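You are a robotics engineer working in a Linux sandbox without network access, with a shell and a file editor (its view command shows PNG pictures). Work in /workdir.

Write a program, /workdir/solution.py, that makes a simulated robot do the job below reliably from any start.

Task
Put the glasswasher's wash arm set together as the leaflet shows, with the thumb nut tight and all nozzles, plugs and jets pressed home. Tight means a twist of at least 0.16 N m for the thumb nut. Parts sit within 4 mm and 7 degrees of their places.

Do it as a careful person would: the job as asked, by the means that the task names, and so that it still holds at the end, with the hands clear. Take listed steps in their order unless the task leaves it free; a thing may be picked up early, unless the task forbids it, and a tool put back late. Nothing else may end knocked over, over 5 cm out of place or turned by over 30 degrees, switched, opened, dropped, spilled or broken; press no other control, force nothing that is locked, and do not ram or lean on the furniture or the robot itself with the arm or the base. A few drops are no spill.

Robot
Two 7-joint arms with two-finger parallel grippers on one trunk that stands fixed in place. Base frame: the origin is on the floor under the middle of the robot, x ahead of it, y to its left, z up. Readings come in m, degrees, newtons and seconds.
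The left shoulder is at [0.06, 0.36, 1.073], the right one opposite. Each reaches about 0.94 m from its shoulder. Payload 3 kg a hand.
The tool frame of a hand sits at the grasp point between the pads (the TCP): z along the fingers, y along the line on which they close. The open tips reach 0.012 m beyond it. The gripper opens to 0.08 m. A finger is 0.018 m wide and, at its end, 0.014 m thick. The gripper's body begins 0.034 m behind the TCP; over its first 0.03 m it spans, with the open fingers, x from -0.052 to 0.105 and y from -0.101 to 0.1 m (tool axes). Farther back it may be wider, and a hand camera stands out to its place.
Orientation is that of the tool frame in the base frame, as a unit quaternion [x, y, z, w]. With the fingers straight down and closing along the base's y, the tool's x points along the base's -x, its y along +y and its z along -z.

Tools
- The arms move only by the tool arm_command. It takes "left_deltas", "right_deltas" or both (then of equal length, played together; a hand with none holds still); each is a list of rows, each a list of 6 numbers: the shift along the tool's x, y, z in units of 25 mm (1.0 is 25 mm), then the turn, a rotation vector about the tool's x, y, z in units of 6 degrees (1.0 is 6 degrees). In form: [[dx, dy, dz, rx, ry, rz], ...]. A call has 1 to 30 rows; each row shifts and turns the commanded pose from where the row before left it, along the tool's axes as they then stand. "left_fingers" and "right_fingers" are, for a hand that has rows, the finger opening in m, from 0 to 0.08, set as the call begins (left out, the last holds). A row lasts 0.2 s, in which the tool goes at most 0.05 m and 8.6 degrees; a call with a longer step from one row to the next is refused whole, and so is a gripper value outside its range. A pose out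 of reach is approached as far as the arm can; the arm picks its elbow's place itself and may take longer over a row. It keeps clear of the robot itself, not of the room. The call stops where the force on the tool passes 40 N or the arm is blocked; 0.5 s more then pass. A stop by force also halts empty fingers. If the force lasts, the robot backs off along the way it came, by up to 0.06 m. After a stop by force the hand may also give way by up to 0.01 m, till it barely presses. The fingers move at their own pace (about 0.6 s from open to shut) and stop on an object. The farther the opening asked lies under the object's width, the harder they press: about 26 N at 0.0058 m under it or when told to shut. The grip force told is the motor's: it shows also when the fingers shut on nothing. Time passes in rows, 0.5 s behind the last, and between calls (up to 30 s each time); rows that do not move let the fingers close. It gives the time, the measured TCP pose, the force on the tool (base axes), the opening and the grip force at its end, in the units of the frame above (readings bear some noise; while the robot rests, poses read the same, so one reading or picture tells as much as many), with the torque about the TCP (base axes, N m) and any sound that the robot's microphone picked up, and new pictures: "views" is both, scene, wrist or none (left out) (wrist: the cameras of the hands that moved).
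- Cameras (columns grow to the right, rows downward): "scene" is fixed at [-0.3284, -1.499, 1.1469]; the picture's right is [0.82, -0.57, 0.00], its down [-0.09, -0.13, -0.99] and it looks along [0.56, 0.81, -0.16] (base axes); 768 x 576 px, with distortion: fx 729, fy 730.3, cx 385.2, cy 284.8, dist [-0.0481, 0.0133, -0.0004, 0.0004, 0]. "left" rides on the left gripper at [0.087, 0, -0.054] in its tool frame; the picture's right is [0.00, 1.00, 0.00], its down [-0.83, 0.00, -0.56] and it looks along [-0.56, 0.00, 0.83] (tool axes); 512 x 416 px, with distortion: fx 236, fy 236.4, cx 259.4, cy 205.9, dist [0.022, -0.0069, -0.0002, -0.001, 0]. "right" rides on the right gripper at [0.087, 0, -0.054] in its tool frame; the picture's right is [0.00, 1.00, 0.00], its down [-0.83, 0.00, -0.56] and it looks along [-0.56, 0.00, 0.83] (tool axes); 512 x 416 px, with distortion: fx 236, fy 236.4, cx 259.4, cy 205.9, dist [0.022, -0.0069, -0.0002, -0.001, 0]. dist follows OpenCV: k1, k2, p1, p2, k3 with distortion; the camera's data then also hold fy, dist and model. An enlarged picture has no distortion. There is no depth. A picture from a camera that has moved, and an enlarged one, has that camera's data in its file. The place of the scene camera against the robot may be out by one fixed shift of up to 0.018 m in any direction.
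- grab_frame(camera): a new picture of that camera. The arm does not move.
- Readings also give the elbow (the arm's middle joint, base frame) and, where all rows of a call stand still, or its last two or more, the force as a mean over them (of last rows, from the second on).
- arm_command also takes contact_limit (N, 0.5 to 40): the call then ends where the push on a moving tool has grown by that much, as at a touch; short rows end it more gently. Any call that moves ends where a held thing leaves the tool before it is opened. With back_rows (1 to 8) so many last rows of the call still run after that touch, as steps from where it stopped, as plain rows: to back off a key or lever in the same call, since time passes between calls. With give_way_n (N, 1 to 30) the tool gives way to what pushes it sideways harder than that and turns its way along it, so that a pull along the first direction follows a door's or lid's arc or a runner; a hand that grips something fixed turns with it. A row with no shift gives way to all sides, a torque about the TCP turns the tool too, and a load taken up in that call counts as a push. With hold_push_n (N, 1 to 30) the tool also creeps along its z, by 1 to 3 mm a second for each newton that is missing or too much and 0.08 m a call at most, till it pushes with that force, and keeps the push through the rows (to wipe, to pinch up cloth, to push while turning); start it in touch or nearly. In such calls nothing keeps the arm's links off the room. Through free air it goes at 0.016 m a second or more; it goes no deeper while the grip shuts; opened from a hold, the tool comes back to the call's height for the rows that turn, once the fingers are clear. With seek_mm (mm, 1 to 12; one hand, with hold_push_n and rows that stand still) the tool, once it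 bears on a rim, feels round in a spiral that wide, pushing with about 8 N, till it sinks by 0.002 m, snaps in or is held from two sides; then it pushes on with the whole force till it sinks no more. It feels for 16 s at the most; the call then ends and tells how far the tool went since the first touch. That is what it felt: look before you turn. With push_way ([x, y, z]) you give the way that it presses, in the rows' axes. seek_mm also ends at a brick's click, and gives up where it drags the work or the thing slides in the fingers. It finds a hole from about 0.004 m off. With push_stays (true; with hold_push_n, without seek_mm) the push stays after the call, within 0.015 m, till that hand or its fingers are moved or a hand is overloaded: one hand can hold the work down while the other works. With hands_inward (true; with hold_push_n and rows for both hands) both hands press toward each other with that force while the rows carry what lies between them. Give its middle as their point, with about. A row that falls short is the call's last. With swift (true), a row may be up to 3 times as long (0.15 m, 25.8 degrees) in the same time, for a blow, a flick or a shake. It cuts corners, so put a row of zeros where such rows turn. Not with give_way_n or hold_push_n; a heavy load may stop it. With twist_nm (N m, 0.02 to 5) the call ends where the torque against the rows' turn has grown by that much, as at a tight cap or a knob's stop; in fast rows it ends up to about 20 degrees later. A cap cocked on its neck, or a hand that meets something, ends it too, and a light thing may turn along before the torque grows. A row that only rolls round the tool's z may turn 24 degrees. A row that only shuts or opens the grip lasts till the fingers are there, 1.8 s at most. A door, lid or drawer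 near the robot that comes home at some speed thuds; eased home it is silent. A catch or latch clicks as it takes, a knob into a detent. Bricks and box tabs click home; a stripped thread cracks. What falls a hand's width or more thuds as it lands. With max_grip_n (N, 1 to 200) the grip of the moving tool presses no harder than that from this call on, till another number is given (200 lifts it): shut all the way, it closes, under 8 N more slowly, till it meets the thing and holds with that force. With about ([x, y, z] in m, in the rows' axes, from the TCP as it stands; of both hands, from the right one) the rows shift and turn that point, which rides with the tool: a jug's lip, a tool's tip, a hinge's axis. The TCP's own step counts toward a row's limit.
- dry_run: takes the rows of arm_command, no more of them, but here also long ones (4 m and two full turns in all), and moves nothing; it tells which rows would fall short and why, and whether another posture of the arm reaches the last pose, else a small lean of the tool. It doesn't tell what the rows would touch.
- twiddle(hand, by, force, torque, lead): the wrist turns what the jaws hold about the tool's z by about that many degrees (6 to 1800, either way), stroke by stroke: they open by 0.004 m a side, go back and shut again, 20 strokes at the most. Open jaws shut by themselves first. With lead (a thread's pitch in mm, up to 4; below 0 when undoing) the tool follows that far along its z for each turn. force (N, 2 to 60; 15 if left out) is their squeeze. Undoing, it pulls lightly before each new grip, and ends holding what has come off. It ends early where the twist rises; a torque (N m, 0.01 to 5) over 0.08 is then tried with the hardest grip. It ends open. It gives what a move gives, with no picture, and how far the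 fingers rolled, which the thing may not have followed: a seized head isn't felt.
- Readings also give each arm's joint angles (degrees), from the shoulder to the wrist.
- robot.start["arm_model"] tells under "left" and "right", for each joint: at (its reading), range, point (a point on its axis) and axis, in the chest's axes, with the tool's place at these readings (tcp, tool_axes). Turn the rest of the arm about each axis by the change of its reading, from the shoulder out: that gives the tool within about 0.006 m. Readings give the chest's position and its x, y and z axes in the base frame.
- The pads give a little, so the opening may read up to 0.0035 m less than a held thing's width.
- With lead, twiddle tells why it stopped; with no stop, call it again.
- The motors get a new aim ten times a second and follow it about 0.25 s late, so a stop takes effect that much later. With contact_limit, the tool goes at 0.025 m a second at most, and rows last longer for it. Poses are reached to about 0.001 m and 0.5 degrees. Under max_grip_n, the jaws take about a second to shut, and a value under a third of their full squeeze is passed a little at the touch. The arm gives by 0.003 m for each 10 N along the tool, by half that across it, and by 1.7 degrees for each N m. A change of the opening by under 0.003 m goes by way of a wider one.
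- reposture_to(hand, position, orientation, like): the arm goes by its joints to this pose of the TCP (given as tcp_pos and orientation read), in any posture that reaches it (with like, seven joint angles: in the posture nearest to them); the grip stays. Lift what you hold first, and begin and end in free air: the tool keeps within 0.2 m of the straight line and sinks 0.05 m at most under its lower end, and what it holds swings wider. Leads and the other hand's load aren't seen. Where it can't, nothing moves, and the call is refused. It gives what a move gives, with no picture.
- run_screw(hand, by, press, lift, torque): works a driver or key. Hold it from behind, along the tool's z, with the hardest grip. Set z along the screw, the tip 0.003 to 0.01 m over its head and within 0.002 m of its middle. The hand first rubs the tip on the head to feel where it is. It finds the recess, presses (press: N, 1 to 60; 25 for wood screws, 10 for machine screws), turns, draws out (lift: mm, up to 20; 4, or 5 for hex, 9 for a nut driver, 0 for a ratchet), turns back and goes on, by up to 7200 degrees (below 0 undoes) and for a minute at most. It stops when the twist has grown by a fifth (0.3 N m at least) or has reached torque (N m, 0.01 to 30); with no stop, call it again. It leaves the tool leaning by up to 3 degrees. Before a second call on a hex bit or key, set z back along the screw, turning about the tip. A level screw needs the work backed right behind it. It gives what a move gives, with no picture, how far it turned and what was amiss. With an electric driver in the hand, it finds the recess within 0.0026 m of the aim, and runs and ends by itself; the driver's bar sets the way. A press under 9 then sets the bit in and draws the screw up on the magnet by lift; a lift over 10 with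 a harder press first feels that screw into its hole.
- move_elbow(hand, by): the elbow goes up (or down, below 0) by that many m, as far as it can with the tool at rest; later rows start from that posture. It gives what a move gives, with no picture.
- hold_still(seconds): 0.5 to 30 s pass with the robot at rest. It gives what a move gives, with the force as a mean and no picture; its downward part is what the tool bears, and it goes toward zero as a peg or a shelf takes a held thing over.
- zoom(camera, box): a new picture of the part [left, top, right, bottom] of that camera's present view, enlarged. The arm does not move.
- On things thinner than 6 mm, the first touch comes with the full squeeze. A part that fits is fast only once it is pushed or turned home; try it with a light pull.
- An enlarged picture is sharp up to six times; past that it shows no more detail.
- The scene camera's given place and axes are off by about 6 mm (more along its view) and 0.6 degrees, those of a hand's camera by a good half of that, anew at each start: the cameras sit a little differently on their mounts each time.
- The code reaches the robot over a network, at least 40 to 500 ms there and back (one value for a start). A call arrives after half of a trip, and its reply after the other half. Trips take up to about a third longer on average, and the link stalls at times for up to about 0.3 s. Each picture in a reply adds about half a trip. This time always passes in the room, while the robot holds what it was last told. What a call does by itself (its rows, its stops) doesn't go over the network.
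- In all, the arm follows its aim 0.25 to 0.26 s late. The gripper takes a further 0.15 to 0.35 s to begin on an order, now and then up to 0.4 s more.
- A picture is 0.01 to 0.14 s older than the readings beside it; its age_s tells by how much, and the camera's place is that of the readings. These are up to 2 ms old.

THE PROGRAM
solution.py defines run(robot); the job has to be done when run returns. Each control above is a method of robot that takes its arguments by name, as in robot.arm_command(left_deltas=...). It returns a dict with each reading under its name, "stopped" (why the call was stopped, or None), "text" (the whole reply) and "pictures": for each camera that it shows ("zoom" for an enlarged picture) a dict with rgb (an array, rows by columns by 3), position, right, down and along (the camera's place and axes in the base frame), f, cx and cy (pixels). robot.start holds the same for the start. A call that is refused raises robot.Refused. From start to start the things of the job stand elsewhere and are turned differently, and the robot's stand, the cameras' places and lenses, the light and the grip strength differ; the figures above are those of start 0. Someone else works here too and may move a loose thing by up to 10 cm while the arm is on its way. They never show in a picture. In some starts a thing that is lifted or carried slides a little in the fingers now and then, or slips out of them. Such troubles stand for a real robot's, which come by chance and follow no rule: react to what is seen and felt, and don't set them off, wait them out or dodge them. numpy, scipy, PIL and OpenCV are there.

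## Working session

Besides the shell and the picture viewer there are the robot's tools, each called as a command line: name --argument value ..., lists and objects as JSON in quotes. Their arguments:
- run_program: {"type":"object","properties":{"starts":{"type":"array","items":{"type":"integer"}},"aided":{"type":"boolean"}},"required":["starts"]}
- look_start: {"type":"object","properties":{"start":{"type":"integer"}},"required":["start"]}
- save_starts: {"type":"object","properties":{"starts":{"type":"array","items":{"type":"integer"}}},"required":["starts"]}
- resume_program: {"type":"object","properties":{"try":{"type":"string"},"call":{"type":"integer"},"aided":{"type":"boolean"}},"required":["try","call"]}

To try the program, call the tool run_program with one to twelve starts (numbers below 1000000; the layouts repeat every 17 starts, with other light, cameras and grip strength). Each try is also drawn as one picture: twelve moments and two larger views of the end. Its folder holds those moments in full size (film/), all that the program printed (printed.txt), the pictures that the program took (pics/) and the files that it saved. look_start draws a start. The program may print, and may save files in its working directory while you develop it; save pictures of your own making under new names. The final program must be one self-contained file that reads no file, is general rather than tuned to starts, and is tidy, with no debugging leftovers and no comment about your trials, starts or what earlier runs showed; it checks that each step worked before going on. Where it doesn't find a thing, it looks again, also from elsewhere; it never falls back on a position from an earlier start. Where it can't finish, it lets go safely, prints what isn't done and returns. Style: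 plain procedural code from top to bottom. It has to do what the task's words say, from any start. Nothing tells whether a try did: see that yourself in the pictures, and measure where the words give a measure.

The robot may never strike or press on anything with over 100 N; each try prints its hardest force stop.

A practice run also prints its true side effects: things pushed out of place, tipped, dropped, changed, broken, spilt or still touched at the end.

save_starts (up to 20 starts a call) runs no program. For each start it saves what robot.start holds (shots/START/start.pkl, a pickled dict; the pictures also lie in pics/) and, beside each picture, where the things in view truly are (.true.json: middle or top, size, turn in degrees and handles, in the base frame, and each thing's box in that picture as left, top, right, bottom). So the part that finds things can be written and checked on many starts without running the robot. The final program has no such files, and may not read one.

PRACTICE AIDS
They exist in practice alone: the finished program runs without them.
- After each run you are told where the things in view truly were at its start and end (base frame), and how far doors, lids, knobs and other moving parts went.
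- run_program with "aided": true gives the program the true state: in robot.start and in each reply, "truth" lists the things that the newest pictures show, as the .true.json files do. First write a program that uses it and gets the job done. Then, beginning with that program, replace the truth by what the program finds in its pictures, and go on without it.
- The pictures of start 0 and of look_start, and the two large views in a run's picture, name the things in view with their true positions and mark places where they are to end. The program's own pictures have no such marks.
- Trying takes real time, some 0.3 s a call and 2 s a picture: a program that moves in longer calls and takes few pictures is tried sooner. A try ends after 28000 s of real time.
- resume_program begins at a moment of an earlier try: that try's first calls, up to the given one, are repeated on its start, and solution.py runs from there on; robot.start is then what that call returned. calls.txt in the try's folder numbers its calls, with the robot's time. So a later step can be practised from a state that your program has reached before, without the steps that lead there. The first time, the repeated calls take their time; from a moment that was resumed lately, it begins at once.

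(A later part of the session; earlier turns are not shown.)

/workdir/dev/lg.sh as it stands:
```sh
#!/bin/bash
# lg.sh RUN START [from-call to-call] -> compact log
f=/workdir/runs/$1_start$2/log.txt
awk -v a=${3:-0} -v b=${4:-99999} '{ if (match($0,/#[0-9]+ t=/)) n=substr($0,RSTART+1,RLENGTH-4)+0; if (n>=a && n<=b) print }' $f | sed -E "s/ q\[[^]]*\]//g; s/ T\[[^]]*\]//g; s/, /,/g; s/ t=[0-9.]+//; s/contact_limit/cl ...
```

```bash
cd /workdir; W=170 dev/lg.sh 011 1 0 150 | sed -n 1,300p | grep -v DRY | cut -c1-170 | sed -n 30,300p | grep -v '^ *<[a-z]' | head -190
```

```text
> feel_table
 #34  n=10 | r p[328.4,-470.8,1070.7] F[-0.3,-0.6,0.0] w80.0 
 #35  n=11 fingers=0.01 | l p[629.6,350.3,771.6] F[0.1,0.1,0.4] w10.1 
 > feel_height left P[629.8,349.6,755.4]z[0.0,0.0,-1.0]y135.0 0.01
  #36  n=25 cl=3 | l p[629.5,349.6,756.5] F[0.2,-0.7,0.8] w10.1 TOUCH15
  #37  n=12 cl=3 | l p[629.5,349.6,756.5] F[-0.3,-0.8,-0.5] w10.0 TOUCH4
  #38  n=6 | l p[630.2,349.0,806.3] F[-0.5,-0.4,1.1] w10.1 
 < feel_height 0.0011 0.0s
> add_part strainer 1
 > measure_hub
  #39  n=12 | l p[570.9,125.6,911.1] F[0.8,0.5,0.2] w10.1 
  #41  n=23 | l p[572.1,125.7,909.9] F[-0.1,0.8,-0.2] w10.1 
  fit measure_hub hub v[11,12] s=0.64 d[-0.7,1.5,-0.0] r[0.0,0.0,0.0] err[0.5,1.5,0.5]
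 < best_spin ((2.2479,left,P[420.3,350.1,771.1]z[0.393,-0.105,-0.914]y165.0),0) 0.9s
 > take left <strainer [421.4,349.8,744.5]> P[420.3,350.1,771.1]z[0.393,-0.105,-0.914]y165.0
  #43  n=9 fingers=0.0686 | l p[421.1,350.6,825.3] F[-0.6,0.5,-1.0] w68.4 
  > examine <strainer [421.4,349.8,744.5]> (v13)
   fit examine_turned strainer v[13] s=0.88 d[0.0,-0.6,0.0] r[-0.0,-0.0,0.0] err[-0.5,0.2,0.5]
   fit examine_turned strainer v[13] s=0.87 d[-0.2,0.0,0.2] r[-0.2,-0.1,-0.0] err[-0.7,0.2,0.7]
  < examine True 0.4s
  #45  n=2 | l p[420.8,349.9,800.6] F[0.5,-0.1,-0.4] w68.4 
  #46  n=2 | l p[420.9,348.8,794.6] F[0.2,0.4,0.5] w68.4 
  #47  n=6 cl=5 | l p[420.3,349.3,769.7] F[-0.8,0.7,-0.6] w68.4 
  #48  n=1 fingers=0.0 | l p[419.7,349.2,769.5] F[0.1,0.3,0.9] w56.6 
  fit take strainer v[14] s=0.84 d[0.3,-0.1,0.2] r[-0.4,0.0,-0.0] err[-0.3,-0.2,0.7]
  #50  n=4 | l p[420.3,348.3,804.3] F[-0.1,-0.5,-0.6] w56.6 
 < best_spin ((0.8371,<hub [571.5,127.5,740.5]>,P[571.5,127.5,752.5]z[0.0,-0.0,1.0]y-60.0),0) 0.1s
 > slide_on left <hub [571.5,127.5,740.5]> P[571.5,127.5,752.5]z[0.0,-0.0,1.0]y-60.0
  #51  n=10 | l p[526.1,116.2,879.3] F[0.6,-0.7,-0.5] w56.6 
  fit sees_hub hub v[15] s=0.73 d[-1.0,-0.1,-0.0] r[0.0,0.0,-0.0] err[-0.5,1.4,0.5]
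  ih strainer v[16] s=0.81 d[-0.1,0.1,0.0] r[-0.0,-0.1,-0.0] err[-0.4,0.1,0.0]
  fit sight_spindle spindle v[16] s=0.90 d[-1.2,0.1,-0.0] r[-0.0,0.0,-0.0] 
  #54  n=3 | l p[569.3,128.2,877.4] F[0.2,-0.4,-0.9] w56.6 
  #55  n=2 | l p[568.9,129.5,873.7] F[-0.2,-0.2,0.1] w56.6 
  #56  n=2 | l p[570.4,129.4,869.8] F[1.1,0.5,0.2] w56.6 
  #57  n=2 | l p[569.0,129.1,865.7] F[0.2,0.2,-0.8] w56.6 
  ih strainer v[17] s=0.86 d[-0.0,0.0,0.0] r[0.0,0.0,0.0] err[-0.7,1.1,0.7]
  #59  n=2 | l p[570.6,130.2,862.6] F[0.1,-0.7,0.9] w56.6 
  #60  n=2 | l p[570.6,130.4,860.7] F[-0.1,0.1,-0.3] w56.6 
  #61  n=16 cl=5 | l p[568.1,130.0,803.0] F[0.6,0.3,-0.5] w56.6 
  #62  n=2 fingers=0.0676 | l p[568.1,130.1,803.0] F[-1.1,-0.6,0.3] w67.6 
  #63  n=7 | l p[567.6,129.8,873.7] F[-0.2,1.3,-0.3] w67.6 
  > height_over_seat strainer P[571.5,127.5,752.5]z[0.0,-0.0,1.0]y-60.0 v18
   fit height_over_seat strainer v[18] s=0.41 d[0.3,-1.3,2.6] r[1.7,0.3,-0.0] err[2.9,-2.1,-7.9]
   fit height_over_seat strainer v[18] s=0.35 d[-0.9,-1.1,-0.4] r[0.4,-0.3,0.0] err[1.6,-1.7,-4.9]
   fit height_over_seat strainer v[18] s=0.43 d[-1.5,0.5,-0.5] r[-0.7,-1.2,0.0] err[0.8,0.1,1.0]
   fit height_over_seat strainer v[18] s=0.38 d[-0.7,0.0,-0.1] r[-1.2,-1.2,-0.0] err[1.7,-0.2,7.4]
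   fit height_over_seat strainer v[18] s=0.31 d[-0.7,0.4,-5.0] r[0.6,0.9,0.0] err[2.0,-0.2,8.5]
   fit height_over_seat strainer v[18] s=0.22 d[0.8,0.3,-2.5] r[-0.1,0.5,0.0] err[3.5,-0.2,17.0]
   fit height_over_seat strainer v[18] s=0.21 d[-0.3,0.7,-3.3] r[-1.3,-0.3,-0.0] err[2.2,0.4,22.2]
   fit height_over_seat strainer v[18] s=0.20 d[0.1,-0.1,1.5] r[0.5,-0.0,-0.0] err?
   fit height_over_seat strainer v[18] s=0.17 d[0.3,-0.0,-0.6] r[-0.5,0.3,-0.0] err?
   fit height_over_seat strainer v[18] s=0.19 d[-0.0,0.3,-2.5] r[-1.0,-0.0,0.0] err?
   fit height_over_seat strainer v[18] s=0.15 d[0.0,-0.1,0.8] r[0.3,0.1,0.0] err?
   fit height_over_seat strainer v[18] s=0.10 d[0.1,-0.3,1.7] r[0.3,0.1,0.0] err?
   fit height_over_seat strainer v[18] s=0.16 d[0.3,0.0,0.3] r[-0.1,0.2,-0.0] err?
   fit height_over_seat strainer v[18] s=0.26 d[0.2,-0.4,2.4] r[0.5,0.2,0.0] err?
  #65  n=5 fingers=0.08 | l p[570.2,127.8,889.0] F[-0.3,0.7,-0.3] w79.6 
  > height_over_seat strainer P[571.5,127.5,752.5]z[0.0,-0.0,1.0]y-60.0 v19
   fit height_over_seat strainer v[19] s=0.40 d[0.2,-2.1,1.2] r[1.2,0.6,-0.0] err[2.8,-2.8,-9.3]
   fit height_over_seat strainer v[19] s=0.46 d[-1.8,-1.2,1.7] r[1.0,-0.1,-0.0] err[0.8,-1.9,-2.8]
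   fit height_over_seat strainer v[19] s=0.45 d[-1.7,-0.8,-3.3] r[1.1,-0.5,0.0] err[0.7,-1.5,-1.8]
   fit height_over_seat strainer v[19] s=0.28 d[1.7,1.0,-3.3] r[-0.6,-0.1,-0.0] err[4.2,0.6,4.2]
   fit height_over_seat strainer v[19] s=0.24 d[-1.5,0.5,-3.1] r[0.5,-0.3,-0.0] err[1.0,-0.1,10.4]
   fit height_over_seat strainer v[19] s=0.23 d[1.3,1.2,-2.0] r[0.0,0.4,-0.0] err[3.9,0.6,17.5]
   fit height_over_seat strainer v[19] s=0.18 d[0.3,-0.1,-0.5] r[0.1,-0.1,0.0] err[2.8,-0.7,25.0]
   fit height_over_seat strainer v[19] s=0.22 d[-0.1,-0.5,0.0] r[1.2,0.0,0.0] err?
   fit height_over_seat strainer v[19] s=0.21 d[-0.7,0.5,-2.0] r[-0.2,0.1,0.0] err?
   fit height_over_seat strainer v[19] s=0.17 d[0.2,1.2,-2.2] r[-0.7,-0.0,-0.0] err?
   fit height_over_seat strainer v[19] s=0.20 d[-0.2,-0.7,0.4] r[0.4,-0.1,-0.0] err?
   fit height_over_seat strainer v[19] s=0.20 d[-0.6,1.0,-1.5] r[-0.4,-0.5,-0.0] err?
   fit height_over_seat strainer v[19] s=0.18 d[0.3,-0.6,2.3] r[0.5,-0.0,0.0] err?
   fit height_over_seat strainer v[19] s=0.23 d[-0.0,-0.0,1.9] r[0.2,0.1,-0.0] err?
  !! TROUBLE slide_on the strainer is not on the spindle
> withdraw
 #67  n=6 cl=12 | l p[570.1,127.1,939.6] F[-1.3,0.4,-0.3] w79.6 
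> survey
 #68  n=10 | l p[542.4,357.4,1150.5] F[-0.3,-0.1,0.6] w79.6 
 #69  n=9 | r p[543.4,-256.2,1156.1] F[0.3,0.4,0.1] w80.0 
 #74  n=8 | l p[525.0,98.1,1150.6] F[1.0,-0.1,0.1] w79.6 
 #79  n=8 | l p[542.2,354.8,1150.7] F[0.8,-0.1,-0.4] w79.6 
 #84  n=8 | r p[521.6,0.5,1157.6] F[1.2,0.3,-0.4] w80.0 
 #89  n=8 | r p[541.9,-256.4,1156.0] F[-0.5,0.0,0.1] w80.0 
 < recognise None 8.2s
> add_part strainer 1
 > measure_hub
  #90  n=9 | r p[328.7,-468.3,1071.3] F[0.7,-0.2,-0.3] w80.0 
  #91  n=18 | l p[569.5,129.0,911.0] F[0.0,1.1,0.3] w79.6 
  #93  n=23 | l p[570.4,127.9,909.6] F[0.2,0.3,0.1] w79.6 
  fit measure_hub hub v[24,25] s=0.58 d[-0.3,0.1,0.0] r[0.0,-0.0,-0.0] err[0.2,1.6,0.5]
 < best_spin ((9.0813,left,P[572.8,131.3,782.5]z[-0.416,-0.416,-0.809]y-135.0),0) 1.6s
 > take left <strainer [571.6,130.1,752.5]> P[572.8,131.3,782.5]z[-0.416,-0.416,-0.809]y-135.0
  #95  n=6 fingers=0.0686 | l p[571.5,131.9,836.8] F[0.7,0.0,1.0] w68.6 
  > examine <strainer [571.6,130.1,752.5]> (v26)
   fit examine_turned strainer v[26] s=0.61 d[-3.4,0.2,-0.0] r[0.0,-0.0,0.0] err[-0.8,2.3,-10.5]
   fit examine_turned strainer v[26] s=0.60 d[-0.2,0.4,-0.7] r[1.1,0.5,-0.0] err[-0.9,2.5,-11.2]
  < examine True 0.2s
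 < best_spin ((6.8566,right,P[567.0,131.5,779.5]z[0.416,-0.416,-0.809]y-45.0),0) 1.5s
 > take right <strainer [568.2,130.3,752.5]> P[567.0,131.5,779.5]z[0.416,-0.416,-0.809]y-45.0
  #97  n=14 | l p[327.1,469.8,1068.8] F[-0.3,0.4,0.2] w68.6 
  #98  n=20 fingers=0.0686 | r p[564.4,132.5,837.2] F[0.6,-0.2,0.0] w69.0 
  > examine <strainer [568.2,130.3,752.5]> (v27)
   fit examine_turned strainer v[27] s=0.50 d[2.7,-4.0,-0.0] r[0.0,0.0,0.0] err[1.9,-1.7,-10.5]
   fit examine_turned strainer v[27] s=0.56 d[0.0,-0.3,-1.7] r[-0.4,-0.1,0.0] err[2.0,-2.0,-12.2]
  < examine True 0.2s
 < best_spin ((9.5586,left,P[570.5,124.6,782.5]z[0.152,0.568,-0.809]y75.0),0) 1.6s
 > take left <strainer [570.9,126.3,752.5]> P[570.5,124.6,782.5]z[0.152,0.568,-0.809]y75.0
  #100  n=20 | r p[327.7,-472.1,1072.1] F[-0.2,0.2,0.5] w69.0 
  #101  n=16 fingers=0.0685 | l p[568.2,124.8,836.6] F[-0.2,0.1,0.8] w68.6 
  > examine <strainer [570.9,126.3,752.5]> (v28)
   fit examine_turned strainer v[28] s=0.64 d[-3.5,2.9,0.0] r[-0.0,0.0,0.0] err[-1.6,1.2,-10.5]
   fit examine_turned strainer v[28] s=0.67 d[-0.2,-0.3,0.3] r[-1.2,0.8,-0.0] err[-1.7,1.1,-10.2]
  < examine True 0.2s
 < best_spin ((6.7083,right,P[565.7,129.7,779.5]z[0.568,-0.152,-0.809]y-15.0),0) 1.7s
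 > take right <strainer [567.4,129.2,752.5]> P[565.7,129.7,779.5]z[0.568,-0.152,-0.809]y-15.0
  #103  n=16 | l p[328.2,470.5,1069.2] F[0.2,-0.3,0.9] w68.6 
  #104  n=24 fingers=0.0686 | r p[564.3,128.6,835.7] F[0.0,-0.1,-0.8] w69.0 
  > examine <strainer [567.4,129.2,752.5]> (v29)
   fit examine_turned strainer v[29] s=0.57 d[3.5,-3.2,0.0] r[0.0,0.0,0.0] err[1.9,-2.0,-10.5]
   fit examine_turned strainer v[29] s=0.59 d[0.2,0.3,-1.5] r[1.4,-0.4,0.0] err[2.1,-1.9,-12.0]
  < examine True 0.2s
 < best_spin ((9.1555,left,P[570.4,124.3,782.5]z[0.152,0.568,-0.809]y75.0),0) 1.5s
 > take left <strainer [570.9,126.0,752.5]> P[570.4,124.3,782.5]z[0.152,0.568,-0.809]y75.0
  #106  n=24 | r p[330.3,-471.4,1071.2] F[-0.3,-0.4,0.4] w69.0 
  #107  n=16 fingers=0.0685 | l p[566.0,123.8,834.8] F[0.2,-0.7,1.0] w68.6 
  > examine <strainer [570.9,126.0,752.5]> (v30)
   fit examine_turned strainer v[30] s=0.66 d[-3.7,3.2,0.0] r[-0.0,0.0,0.0] err[-1.8,1.3,-10.5]
   fit examine_turned strainer v[30] s=0.69 d[0.1,-0.3,1.3] r[-1.2,-0.1,-0.0] err[-1.7,1.2,-9.2]
  < examine True 0.2s
 < best_spin ((6.5015,right,P[565.5,129.7,779.5]z[0.568,-0.152,-0.809]y-15.0),0) 1.6s
 > take right <strainer [567.2,129.3,752.5]> P[565.5,129.7,779.5]z[0.568,-0.152,-0.809]y-15.0
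  #109  n=16 | l p[327.1,468.4,1068.8] F[-0.6,0.4,0.1] w68.6 
  #110  n=24 fingers=0.0686 | r p[562.1,129.8,834.7] F[-0.3,-0.5,0.1] w69.0 
  > examine <strainer [567.2,129.3,752.5]> (v31)
   fit examine_turned strainer v[31] s=0.43 d[-0.9,0.6,-0.0] r[0.0,0.0,0.0] err[-2.7,1.9,-10.5]
   fit examine_turned strainer v[31] s=0.44 d[0.7,-0.5,-0.6] r[-1.6,-4.0,-0.0] err[-2.7,1.7,-11.1]
  < examine True 0.2s
  #112  n=2 | r p[561.1,130.3,811.8] F[-1.4,0.8,0.7] w69.0 
  #113  n=2 | r p[562.8,130.1,806.0] F[0.8,-0.1,-0.4] w69.0 
  #114  n=6 cl=5 | r p[565.9,131.1,781.2] F[-0.7,0.8,-0.5] w69.0 
  #115  n=1 fingers=0.0 | r p[565.7,129.4,780.9] F[-1.2,-3.4,0.8] w57.8 
  fit take strainer v[32] s=0.38 d[-0.0,0.0,0.0] r[-0.4,-0.0,-0.0] err[-3.2,0.2,-10.5]
  #117  n=4 | r p[565.1,130.3,816.6] F[-0.1,-0.7,-0.3] w57.8 
 < best_spin ((0.456,<hub [571.2,127.6,740.5]>,P[571.2,127.6,752.5]z[-0.0,-0.0,1.0]y-45.0),0) 0.0s
 > slide_on right <hub [571.2,127.6,740.5]> P[571.2,127.6,752.5]z[-0.0,-0.0,1.0]y-45.0
  #118  n=7 | r p[532.0,105.6,885.8] F[-0.2,0.1,0.2] w57.0 
  fit sees_hub hub v[33] s=0.51 d[-1.7,-4.1,0.0] r[-0.0,-0.0,-0.0] err[0.6,-0.4,0.5]
  ih strainer v[34] s=0.34 d[0.0,-0.0,0.1] r[0.1,0.0,0.0] err[-1.4,3.7,-8.7]
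  fit sight_spindle spindle v[34] s=0.68 d[-0.3,-0.4,-0.0] r[-0.0,-0.0,-0.0] 
  #121  n=3 | r p[569.5,127.1,884.0] F[-0.1,-0.3,0.6] w57.0 
  #122  n=2 | r p[570.2,126.8,879.8] F[0.7,-0.3,-0.5] w57.0 
  #123  n=2 | r p[571.7,127.2,876.1] F[-0.5,0.4,0.1] w57.0 
  #124  n=2 | r p[571.5,126.9,872.0] F[-0.1,-0.8,-0.5] w57.0 
  ih strainer v[35] s=0.36 d[0.1,-0.1,0.0] r[0.0,-0.0,0.0] err[-2.1,3.1,-9.3]
  #126  n=2 | r p[571.5,127.1,869.6] F[0.7,0.7,-0.4] w57.0 
  #127  n=2 | r p[571.7,127.0,867.3] F[-0.7,1.0,0.1] w57.0 
  #128  n=17 cl=5 | r p[571.0,127.0,804.6] F[0.0,0.0,-0.2] w57.0 
  #129  n=2 fingers=0.068 | r p[571.1,127.0,804.8] F[-0.5,-0.3,0.0] w68.5 
  #130  n=7 | r p[571.0,127.1,875.6] F[-0.5,-0.5,-0.5] w68.5 
  > height_over_seat strainer P[571.2,127.6,752.5]z[-0.0,-0.0,1.0]y-45.0 v36
   fit height_over_seat strainer v[36] s=0.32 d[0.2,-0.4,0.4] r[0.2,0.2,-0.0] err[0.4,7.2,-10.1]
   fit height_over_seat strainer v[36] s=0.36 d[0.7,-0.5,-0.6] r[0.2,0.3,-0.0] err[1.0,7.1,-5.1]
   fit height_over_seat strainer v[36] s=0.38 d[-0.7,-0.7,-1.6] r[0.6,-0.0,0.0] err[-0.5,6.8,-0.1]
   fit height_over_seat strainer v[36] s=0.37 d[-0.1,-0.2,-0.2] r[-0.8,-0.3,0.0] err[0.1,7.5,7.3]
   fit height_over_seat strainer v[36] s=0.34 d[0.9,-0.4,-0.9] r[-0.4,0.5,-0.0] err[1.3,7.3,12.6]
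   fit height_over_seat strainer v[36] s=0.35 d[0.3,-0.6,-1.4] r[-0.1,0.1,0.0] err[0.5,7.0,18.1]
   fit height_over_seat strainer v[36] s=0.31 d[0.3,-0.8,-1.4] r[0.3,0.0,-0.0] err[0.6,6.8,24.1]
   fit height_over_seat strainer v[36] s=0.32 d[1.0,-0.5,-1.0] r[-0.1,0.2,-0.0] err?
   fit height_over_seat strainer v[36] s=0.30 d[0.9,-1.4,-1.7] r[1.0,0.3,0.0] err?
   fit height_over_seat strainer v[36] s=0.34 d[0.7,-2.3,-0.8] r[0.1,-0.4,0.0] err?
   fit height_over_seat strainer v[36] s=0.30 d[0.3,-0.2,-1.2] r[-0.5,0.5,-0.0] err?
   fit height_over_seat strainer v[36] s=0.28 d[-0.5,1.1,0.5] r[-1.2,0.1,0.0] err?
   fit height_over_seat strainer v[36] s=0.28 d[0.8,0.2,-0.9] r[0.3,0.4,-0.0] err?
   fit height_over_seat strainer v[36] s=0.26 d[0.6,-0.3,0.3] r[-0.1,-0.3,0.0] err?
  #132  n=7 fingers=0.08 | r p[571.3,127.9,891.9] F[0.2,-0.4,0.4] w80.2 
  > height_over_seat strainer P[571.2,127.6,752.5]z[-0.0,-0.0,1.0]y-45.0 v37
   fit height_over_seat strainer v[37] s=0.25 d[0.0,-0.5,-0.4] r[-0.0,0.3,-0.0] err[0.3,7.2,-10.9]
   fit height_over_seat strainer v[37] s=0.30 d[-0.5,-1.5,-1.4] r[0.2,0.6,0.0] err[-0.1,6.0,-5.9]
   fit height_over_seat strainer v[37] s=0.34 d[-1.3,-0.8,-2.8] r[0.2,-0.8,0.0] err[-1.2,6.8,-1.3]
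   fit height_over_seat strainer v[37] s=0.24 d[-0.6,-0.5,-1.5] r[0.5,0.3,-0.0] err[-0.3,7.0,6.0]
   fit height_over_seat strainer v[37] s=0.20 d[0.1,-0.7,-1.1] r[0.6,-0.1,0.0] err[0.3,6.8,12.4]
   fit height_over_seat strainer v[37] s=0.26 d[-0.5,-0.1,0.7] r[0.7,-0.4,0.0] err[-0.3,7.4,20.2]
   fit height_over_seat strainer v[37] s=0.27 d[-0.1,-0.9,-3.6] r[0.0,-0.3,0.0] err[0.0,6.7,21.9]
   fit height_over_seat strainer v[37] s=0.21 d[-0.3,-0.4,-2.2] r[0.5,-0.1,-0.0] err?
   fit height_over_seat strainer v[37] s=0.19 d[-0.1,-1.1,-1.5] r[0.4,0.2,-0.0] err?
   fit height_over_seat strainer v[37] s=0.18 d[0.5,-0.2,0.1] r[-0.2,0.1,-0.0] err?
   fit height_over_seat strainer v[37] s=0.19 d[0.2,0.5,-0.2] r[-0.2,-0.2,-0.0] err?
   fit height_over_seat strainer v[37] s=0.18 d[-0.8,-0.2,-0.6] r[0.2,-0.3,0.0] err?
   fit height_over_seat strainer v[37] s=0.17 d[-0.1,0.6,1.0] r[-0.4,0.1,0.0] err?
   fit height_over_seat strainer v[37] s=0.16 d[-0.1,0.2,0.1] r[-0.2,-0.0,-0.0] err?
```

```bash
cd /workdir; cat > dev/lf.sh <<'E'
#!/bin/bash
# lf.sh RUN START from to -> shorter log: no surveys' moves, no plain moves
W=${W:-170} /workdir/dev/lg.sh $@ | grep -v -E 'DRY|^ *<[a-z]|fit height_over_seat|> examine|> height_over|> peg_over' | grep -v -E "${X:-^ *#[0-9]+  n=[0-9]+ \| . p[^ ]* F[^ ]* w[0-9.]+ \$}" | sed -E 's/^ +//; s/ [0-9.]+s$//; s/fit examine_turned/ex/; s/-0\.0([],])/0\1/g; s/([[,])0\.0([],])/\10\2/g; s/([[,])0\.0([],])/\10\2/g'
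E
chmod +x dev/lf.sh; sed -n 1215,1440p runs/011_start1/log.txt | grep -o '#[0-9]* t' | sed -n '1p;$p'; dev/lf.sh 011 1 700 870 | head -90
```

```text
#665 t
#814 t
#701  n=18 fingers=0.0329 | l p[564.1,-183.2,828.3] F[0.4,1.2,0.2] w32.8 
ex plug v[177] s=0.37 d[-1.1,-0.1,0] r[0,0,0] err[-3.1,3.8,1.0]
ex plug v[177] s=0.35 d[-1.3,-0.4,0] r[0,0,0] err[-3.3,-1.1,1.0]
ex plug v[177] s=0.34 d[1.3,-0.8,0] r[0,0,-6.4] err[0.6,1.6,0.4]
ex plug v[177] s=0.25 d[0,-0.3,0] r[0,0,-4.9] err[-0.3,0.8,0.4]
ex plug v[177] s=0.29 d[-1.2,0.8,0] r[0,0,4.2] err[-1.4,1.5,0.4]
ex plug v[177] s=0.38 d[-0.1,-0.3,-0.8] r[-6.1,0.4,0] err[-3.2,4.7,0.1]
!! TROUBLE examine the plug is not where it was
> withdraw
#703  n=6 cl=12 | l p[562.8,-183.9,879.0] F[-0.2,0.9,0.5] w32.8 
> survey
< recognise None
> add_part plug 2
> measure_hub
fit measure_hub hub v[182,183] s=0.58 d[0.1,0.2,0] r[0,0,0] err[1.3,-0.1,0.5]
< best_spin ((1.1345,left,P[562.2,-179.2,771.1]z[0,-0.208,-0.978]y90.0),0)
> take left <plug [562.2,-179.8,744.5]> P[562.2,-179.2,771.1]z[0,-0.208,-0.978]y90.0
#731  n=18 fingers=0.0329 | l p[562.4,-182.0,828.5] F[-0.7,-0.2,0.7] w32.8 
ex plug v[184] s=0.40 d[-1.0,-0.1,0] r[0,0,0] err[-3.1,3.8,1.0]
ex plug v[184] s=0.33 d[-1.2,-0.6,0] r[0,0,0] err[-3.3,-1.4,1.0]
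ex plug v[184] s=0.34 d[1.1,-0.5,0] r[0,0,-5.0] err[0.4,1.6,0.4]
ex plug v[184] s=0.25 d[-0.2,-0.2,0] r[0,0,-5.4] err[-0.5,0.8,0.4]
ex plug v[184] s=0.30 d[-1.9,-0.4,0] r[0,0,7.6] err[-3.1,-1.4,0.4]
ex plug v[184] s=0.46 d[-0.9,-0.3,-1.1] r[-5.4,2.3,0] err[-3.5,4.5,-0.1]
!! TROUBLE examine the plug is not where it was
> withdraw
#733  n=6 cl=12 | l p[562.5,-181.2,878.3] F[-1.1,-0.3,-0.3] w32.8 
> survey
< recognise None
> add_part plug 2
> measure_hub
fit measure_hub hub v[189,190] s=0.57 d[0,0.4,0] r[0,0,0] err[1.3,0.3,0.5]
< best_spin ((1.1481,left,P[562.2,-180.1,771.1]z[0,-0.208,-0.978]y90.0),0)
> take left <plug [562.2,-180.7,744.5]> P[562.2,-180.1,771.1]z[0,-0.208,-0.978]y90.0
#761  n=18 fingers=0.0329 | l p[563.6,-183.0,828.9] F[-0.1,-0.1,0.3] w32.8 
ex plug v[191] s=0.43 d[-1.0,-0.1,0] r[0,0,0] err[-3.4,3.5,1.0]
ex plug v[191] s=0.33 d[-1.3,-0.6,0] r[0,0,0] err[-3.7,-1.6,1.0]
ex plug v[191] s=0.34 d[1.2,-0.5,0] r[0,0,-5.1] err[0.3,1.3,0.4]
ex plug v[191] s=0.34 d[-1.7,-1.2,0] r[0,0,-3.5] err[-2.8,0.6,0.4]
ex plug v[191] s=0.28 d[0.7,0.8,0] r[0,0,1.2] err[-0.5,0.4,0.4]
ex plug v[191] s=0.44 d[-0.9,-0.2,-0.9] r[-5.7,3.0,0.1] err[-3.8,4.5,0]
< examine True
#765  n=6 cl=5 | l p[559.8,-175.8,774.6] F[0.7,0.9,-0.4] w32.8 
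#766  n=1 fingers=0.0 | l p[560.7,-176.4,778.6] F[-0.4,0.8,6.6] w0.0 
fit take plug v[192] s=0.28 d[-0.6,-1.3,0.2] r[1.7,-0.4,0] err[-4.7,7.9,2.2]
#768  n=2 fingers=0.011 | l p[560.8,-176.4,778.9] F[-0.6,-0.7,0.2] w11.2 
!! TROUBLE take the fingers did not get hold of the plug
> withdraw
#770  n=6 cl=12 | l p[559.7,-177.6,884.8] F[-0.6,0.1,-0.2] w11.2 
> survey
< recognise None
> add_part plug 2
> measure_hub
fit measure_hub hub v[197,198] s=0.64 d[0,-0.8,0] r[0,0,0] err[1.2,-0.4,0.5]
< best_spin ((1.2146,left,P[563.1,-182.7,771.1]z[0.104,-0.18,-0.978]y120.0),0)
> take left <plug [563.4,-183.3,744.5]> P[563.1,-182.7,771.1]z[0.104,-0.18,-0.978]y120.0
#798  n=14 fingers=0.0329 | l p[560.4,-183.0,822.6] F[-0.4,0.9,-0.5] w33.1 
ex plug v[199] s=0.43 d[-1.7,1.7,0] r[0,0,0] err[-5.6,3.8,1.0]
ex plug v[199] s=0.30 d[-0.2,-0.5,0] r[0,0,0] err[-1.5,-2.5,1.0]
ex plug v[199] s=0.30 d[-2.3,-1.3,0] r[0,0,8.3] err[-2.7,-3.6,0.4]
ex plug v[199] s=0.33 d[-0.6,-2.2,0] r[0,0,4.3] err[-1.2,-3.4,0.4]
ex plug v[199] s=0.32 d[-0.3,0.4,0] r[0,0,-2.8] err[-1.8,1.4,0.4]
ex plug v[199] s=0.51 d[-0.7,-0.7,-0.8] r[-0.8,3.0,0] err[-5.7,3.3,0.1]
< examine True
#802  n=6 cl=5 | l p[559.4,-179.1,768.0] F[-0.2,-0.7,-0.4] w33.1 
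#803  n=1 fingers=0.0 | l p[560.0,-180.9,773.4] F[-2.1,-1.2,7.1] w11.9 
fit take plug v[200] s=0.31 d[-0.1,-0.2,-0.1] r[-0.7,0.6,0] err[-8.4,5.3,0.9]
#805  n=2 fingers=0.0229 | l p[560.1,-180.6,773.4] F[0,1.4,-0.5] w22.7 
!! TROUBLE take the fingers did not get hold of the plug
> withdraw
#807  n=6 cl=12 | l p[558.5,-179.2,877.8] F[-0.4,0.2,-0.1] w22.7 
> survey
< recognise None
> add_part plug 2
> measure_hub
fit measure_hub hub v[205,206] s=0.57 d[6.9,-1.1,0] r[0,0,0] err[1.1,-0.4,0.5]
< best_spin ((1.3489,left,P[566.6,-186.7,771.1]z[0.18,-0.104,-0.978]y150.0),0)
> take left <plug [567.1,-187.0,744.5]> P[566.6,-186.7,771.1]z[0.18,-0.104,-0.978]y150.0
#835  n=10 fingers=0.0329 | l p[566.3,-187.0,823.4] F[0,-0.2,0.5] w32.9 
ex plug v[207] s=0.36 d[-0.5,1.2,0] r[0,0,0] err[-3.3,3.2,1.0]
ex plug v[207] s=0.37 d[-0.7,2.2,0] r[0,0,0] err[0.9,1.9,1.0]
ex plug v[207] s=0.74 d[-0.8,-1.4,0] r[0,0,-5.7] err[-0.1,0.8,0.4]
ex plug v[207] s=0.76 d[-2.4,0.6,0] r[0,0,5.8] err[0,0.8,0.4]
ex plug v[207] s=0.39 d[-0.2,-1.4,0] r[0,0,-13.7] err[-1.1,1.9,0.4]
ex plug v[207] s=0.81 d[0.7,-0.3,-0.8] r[0.3,0.1,0] err[0.6,0.5,-0.4]
< examine False
< best_spin ((inf,None,None),0)
< best_spin ((1.0748,right,P[567.4,-183.3,760.1]z[0.173,-0.295,-0.94]y-59.7),0)
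> take right <plug [577.9,-178.4,755.5]> P[567.4,-183.3,760.1]z[0.173,-0.295,-0.94]y-59.7
#838  n=17 fingers=0.034 | r p[566.9,-183.3,813.8] F[-0.2,0.4,0.3] w33.7 
```

```bash
cd /workdir; dev/lf.sh 011 1 640 700 | head -40; cd dev; python3 rec.py 011 1 168-171,177,191,199,207,18 3 0.9
```

```text
ih plug v[164] s=0.89 d[0,0,0] r[0,0,0] err[-0.2,-1.2,-0.1]
fa wash arm v[164] s=0.90 d[0.1,0.3,0] r[0.1,0.2,-0.3] err[1.2,-0.9,0.4]
ih plug v[165] s=0.88 d[0,0,0] r[0,0,0] err[0,-1.3,0.4]
fa wash arm v[165] s=0.94 d[0.1,0.1,0] r[0.1,0.1,0.1] err[1.2,-1.1,0.4]
< peg_over_hole (P[570.1,123.9,782.5]z[0.002,-0.001,1.0]y-48.8,[0.0025,-0.0007,0.0007],[0.11,0.0011,0.0659])
#649  n=14 cl=3 | r p[658.3,23.4,819.2] F[-2.1,2.0,-0.2] w20.1 TOUCH7
#650  n=9 hold_push_n=4  | r p[658.8,24.1,815.9] F[-2.5,2.5,2.4] w20.1 
ih plug v[166] s=0.53 d[0,0,0] r[0.2,0.2,0] err[0.4,-1.2,0.1]
ih plug v[166] s=0.65 d[-0.5,0.8,0] r[1.7,1.0,-0.1] err[0,-0.7,0]
fa wash arm v[166] s=0.90 d[0.2,0.1,0] r[2.3,2.3,0.1] err[0.7,-0.6,-0.6]
< peg_over_hole (P[570.2,123.9,782.5]z[0.041,-0.04,0.998]y-48.7,[0.0005,0.0001,-0.0036],[0.1053,0.0012,0.0674])
> press_in right
#652  n=9 hold_push_n=12  | r p[659.2,24.7,807.7] F[-3.4,3.6,9.6] w20.1  heard: snap
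#653  n=9 hold_push_n=2  | r p[658.5,23.9,809.6] F[-2.6,2.3,1.8] w20.1 
< press_in True
#654  n=2 fingers=0.0311 | r p[658.5,23.8,810.0] F[0.4,-1.2,0.4] w31.2 
> peg_height right <plug [655.9,26.2,788.5]>
fa wash arm v[167] s=0.95 d[0.1,0.1,0] r[0.4,0.3,0] err[1.2,-0.2,0.4]
fit peg_height plug v[167] s=0.80 d[0,-0.1,-2.2] r[0,0,0] err[0.1,-0.8,-1.3]
< peg_height -0.0002
> add_part plug 2
< best_spin ((inf,None,None),0)
< best_spin ((0.4859,right,P[773.4,-168.3,757.3]z[0,0.469,-0.883]y-90.0),0)
> take right <plug [773.4,-166.9,763.5]> P[773.4,-168.3,757.3]z[0,0.469,-0.883]y-90.0
#657  n=14 fingers=0.0329 | r p[774.4,-167.6,810.7] F[-0.4,0,-0.3] w32.5 
ex plug v[168] s=0.71 d[0.2,-1.0,0] r[0,0,0] err[-0.2,-2.8,1.0]
ex plug v[168] s=0.38 d[-0.4,1.6,0] r[0,0,0] err[-0.6,-6.8,1.0]
ex plug v[168] s=0.45 d[0.4,0,0] r[0,0,1.7] err[-0.6,-6.3,0.4]
ex plug v[168] s=0.38 d[-1.1,-0.2,0] r[0,0,3.0] err[-1.8,-6.6,0.4]
ex plug v[168] s=0.48 d[-0.8,-1.3,0] r[0,0,3.0] err[-0.2,-1.8,0.4]
ex plug v[168] s=0.80 d[0,0,-0.2] r[1.7,0.2,0] err[-0.2,-2.4,0.8]
< examine True
#661  n=6 cl=5 | r p[775.0,-169.8,757.0] F[-0.6,-0.6,-0.4] w32.5 
#662  n=1 fingers=0.0 | r p[775.1,-169.9,757.0] F[0.8,-0.4,0.9] w20.8 
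fit take plug v[169] s=0.79 d[0,0.3,0] r[0.3,-0.1,0] err[0.3,-2.4,0]
< best_spin ((inf,None,None),0)
> put_down right
< best_resting_place (P[560.3,-177.5,762.4]z[-0.633,0.366,-0.682]y150.0,P[567.1,-181.4,755.5]z[-0.867,0.499,0]y-119.9)
#666  n=5 cl=6 | r p[560.8,-177.9,769.8] F[0.7,0.8,0.2] w20.8 
#667  n=12 cl=2.5 | r p[561.9,-178.1,762.4] F[0.5,-0.8,0.5] w20.8 TOUCH10
```

View /workdir/pics/s.png

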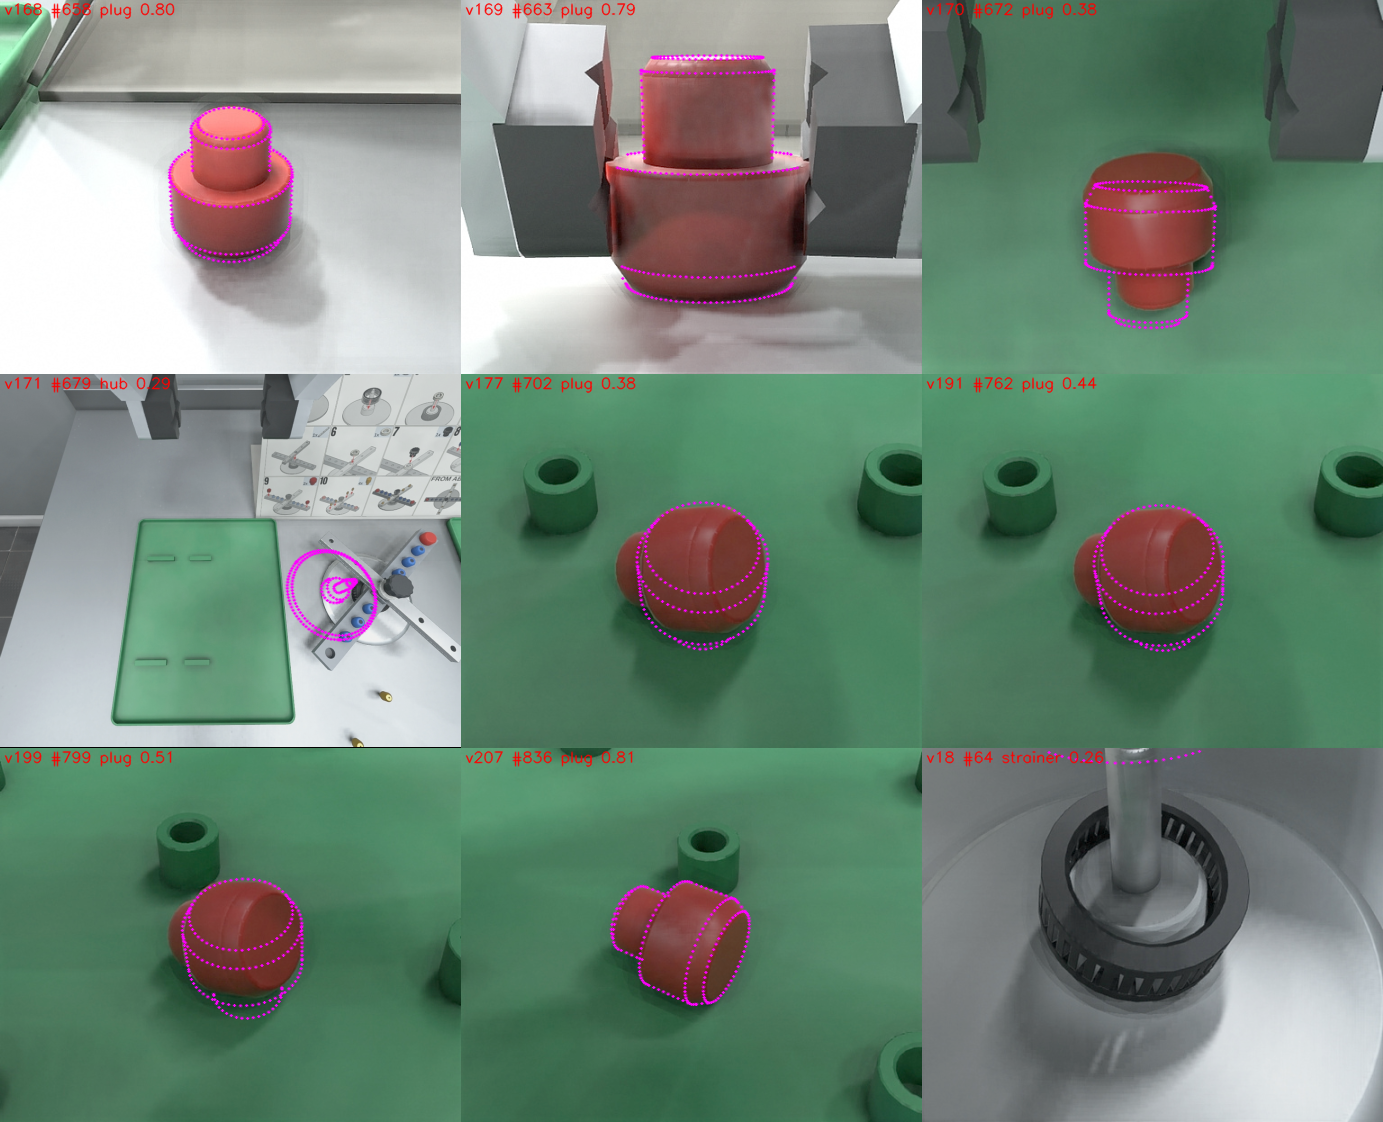

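```bash
cd /workdir; dev/lf.sh 011 3 60 250 | head -90 | cut -c1-150
```

```text
#61  n=16 cl=5 | l p[593.4,62.8,803.6] F[0.3,0.7,-0.1] w57.1 
#62  n=2 fingers=0.0681 | l p[593.4,62.8,803.8] F[0.4,0.1,0.6] w68.2 
< height_over_seat -0.0004
> add_part ring 1
< best_spin ((2.2285,right,P[455.1,96.8,756.7]z[0,0.407,-0.914]y-90.0),0)
> take right <ring [455.1,98.0,740.3]> P[455.1,96.8,756.7]z[0,0.407,-0.914]y-90.0
#66  n=17 fingers=0.0407 | r p[453.6,97.8,812.8] F[0.5,0,-0.3] w41.3 
ex ring v[19] s=0.85 d[1.7,1.8,0] r[0,0,0] err[-0.1,1.8,0.3]
ex ring v[19] s=0.87 d[0.1,0,0] r[0,-0.7,0] err[-0.1,1.8,0.3]
< examine True
#70  n=6 cl=5 | r p[456.6,99.9,759.2] F[0.4,-0.5,0.3] w41.3 
#71  n=1 fingers=0.0 | r p[457.1,99.4,759.0] F[-0.3,-0.7,-0.3] w0.3 
fit take ring v[20] s=0.20 d[0.4,0,0.1] r[-1.1,0.1,0] err?
#73  n=2 fingers=0.0113 | r p[457.1,99.4,759.0] F[1.2,1.5,-0.5] w11.1 
!! TROUBLE take the fingers did not get hold of the ring
> withdraw
#75  n=6 cl=12 | r p[457.2,100.0,868.3] F[0.2,-0.4,-0.5] w11.1 
> survey
< recognise None
> add_part ring 1
> measure_hub
fit measure_hub hub v[25,26] s=0.59 d[0.1,0.3,0] r[0,0,0] err[0.5,-1.0,0.3]
< best_spin ((2.2537,left,P[494.7,164.4,756.7]z[-0.105,-0.393,-0.914]y75.0),0)
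> take left <ring [494.4,163.2,740.3]> P[494.7,164.4,756.7]z[-0.105,-0.393,-0.914]y75.0
#103  n=19 fingers=0.0407 | l p[494.7,163.6,811.8] F[0.2,0.3,0.5] w40.2 
ex ring v[27] s=0.79 d[2.0,0.9,0] r[0,0,0] err[0.4,0,0.3]
ex ring v[27] s=0.84 d[-0.2,-0.8,-0.6] r[-0.6,0.1,0] err[0.2,-0.7,-0.3]
< examine True
#107  n=6 cl=5 | l p[496.4,164.3,756.3] F[0.2,-0.3,0.2] w40.2 
#108  n=1 fingers=0.0 | l p[496.4,164.3,756.3] F[-0.2,0.3,-0.2] w28.9 
fit take ring v[28] s=0.25 d[-0.4,-0.8,0.3] r[2.4,-0.3,0] err[0.7,-1.1,0.6]
< best_spin ((0.8409,<hub [593.5,62.0,740.3]>,P[593.5,62.0,774.3]z[0,0,1.0]y30.0),0)
> slide_on left <hub [593.5,62.0,740.3]> P[593.5,62.0,774.3]z[0,0,1.0]y30.0
fit sees_hub hub v[29] s=0.77 d[0.1,0.7,0] r[0,0,0] err[0.6,-0.2,0.3]
ih ring v[30] s=0.69 d[0.1,0.1,0] r[-0.7,-0.2,0] err[0.2,-0.5,0.3]
fit sight_spindle spindle v[30] s=0.88 d[0.3,0.1,0] r[0,0,0] 
ih ring v[31] s=0.75 d[0.1,0,0.1] r[-0.4,-0.2,0] err[0.7,-0.2,0.4]
fit sight_spindle spindle v[31] s=0.84 d[0,-0.4,0] r[0,0,0] 
#121  n=14 cl=5 | l p[594.3,62.0,835.9] F[-0.2,0.8,-0.1] w28.9 TOUCH6
#122  n=9 cl=10 | l p[594.1,61.5,833.6] F[-0.3,-0.2,0.7] w28.9 TOUCH3
#123  n=9 cl=12 | l p[593.6,62.4,828.9] F[-0.9,0.1,-0.3] w28.9 TOUCH4
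#124  n=8 cl=12 | l p[593.5,62.4,828.7] F[-0.7,0,0.7] w28.9 TOUCH3
#125  n=2 fingers=0.0399 | l p[593.5,62.4,828.7] F[1.0,-0.3,0] w40.1 
< height_over_seat 0.0518
< best_spin ((2.225,left,P[593.2,63.2,842.5]z[0.105,-0.393,-0.914]y105.0),0)
> take left <ring [593.5,62.0,826.1]> P[593.2,63.2,842.5]z[0.105,-0.393,-0.914]y105.0
#128  n=2 fingers=0.0407 | l p[594.0,63.2,898.2] F[0.8,0.9,0.2] w40.1 
ex ring v[33] s=0.21 d[0.3,0.4,0] r[0,0,0] err[0.9,0.5,13.1]
ex ring v[33] s=0.29 d[-0.1,0.5,-1.5] r[5.9,4.1,0] err[1.1,0.5,11.5]
!! TROUBLE examine the ring is not where it was
> withdraw
> survey
< recognise None
> add_part ring 1
> measure_hub
fit measure_hub hub v[38,39] s=0.58 d[0,-0.3,0] r[0,0,0] err[0.5,-1.3,0.3]
< best_spin ((2.2295,left,P[646.9,192.4,756.7]z[0.105,-0.393,-0.914]y105.0),0)
> take left <ring [647.3,191.3,740.3]> P[646.9,192.4,756.7]z[0.105,-0.393,-0.914]y105.0
#157  n=16 fingers=0.0407 | l p[646.7,192.0,811.9] F[-0.6,0.1,-0.3] w40.1 
ex ring v[40] s=0.22 d[5.1,-6.5,0] r[0,0,0] err?
ex ring v[40] s=0.34 d[0.7,-0.6,2.1] r[11.8,-1.0,0] err?
!! TROUBLE examine the ring is not where it was
> withdraw
#159  n=6 cl=12 | l p[646.0,191.5,861.5] F[0.3,0.9,-0.6] w40.1 
> survey
< recognise None
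< recognise None
< recognise None
> add_part ring 1
> measure_hub
fit measure_hub hub v[53,54] s=0.49 d[0.1,0.3,0] r[0,0,0] err[0.7,-1.0,0.3]
< best_spin ((2.3254,left,P[582.3,320.4,760.7]z[-0.288,0.288,-0.914]y135.0),0)
> take left <ring [581.4,321.3,744.3]> P[582.3,320.4,760.7]z[-0.288,0.288,-0.914]y135.0
#231  n=12 fingers=0.0407 | l p[581.9,320.9,815.4] F[0,-0.2,-0.1] w40.1 
ex ring v[55] s=0.95 d[0.7,0.5,0] r[0,0,0] err[0.2,-0.3,0.3]
ex ring v[55] s=0.95 d[0,0,0.2] r[-1.0,-0.8,0] err[0.2,-0.3,0.5]
< examine True
#235  n=6 cl=5 | l p[583.4,320.8,760.5] F[0.6,-0.2,-0.6] w40.1 
#236  n=1 fingers=0.0 | l p[583.5,320.7,760.3] F[0.8,-0.1,-0.5] w29.1 
fit take ring v[56] s=0.97 d[0.2,-0.2,0.2] r[-0.8,-0.6,0] err[0.7,-0.1,0.5]
< best_spin ((0.9099,<hub [593.7,62.0,740.3]>,P[593.7,62.0,774.3]z[0,0,1.0]y-30.0),0)
> slide_on left <hub [593.7,62.0,740.3]> P[593.7,62.0,774.3]z[0,0,1.0]y-30.0
fit sees_hub hub v[57] s=0.61 d[-0.4,0.4,0] r[0,0,0] err[0.3,-0.6,0.3]
ih ring v[58] s=0.94 d[0,0,0] r[0,0,0] err[1.1,-1.0,0.3]
fit sight_spindle spindle v[58] s=0.37 d[0.4,-0.1,0] r[0,0,0] 
!! TROUBLE slide_on the hub is not where it was
> withdraw
#242  n=6 cl=12 | l p[594.3,60.2,921.2] F[0.2,0.3,0.1] w29.1 
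> put_down left
< best_resting_place (P[604.3,297.6,759.9]z[-0.209,0.362,-0.909]y120.0,P[603.5,298.9,744.3]z[0.002,0.001,1.0]y-14.9)
```

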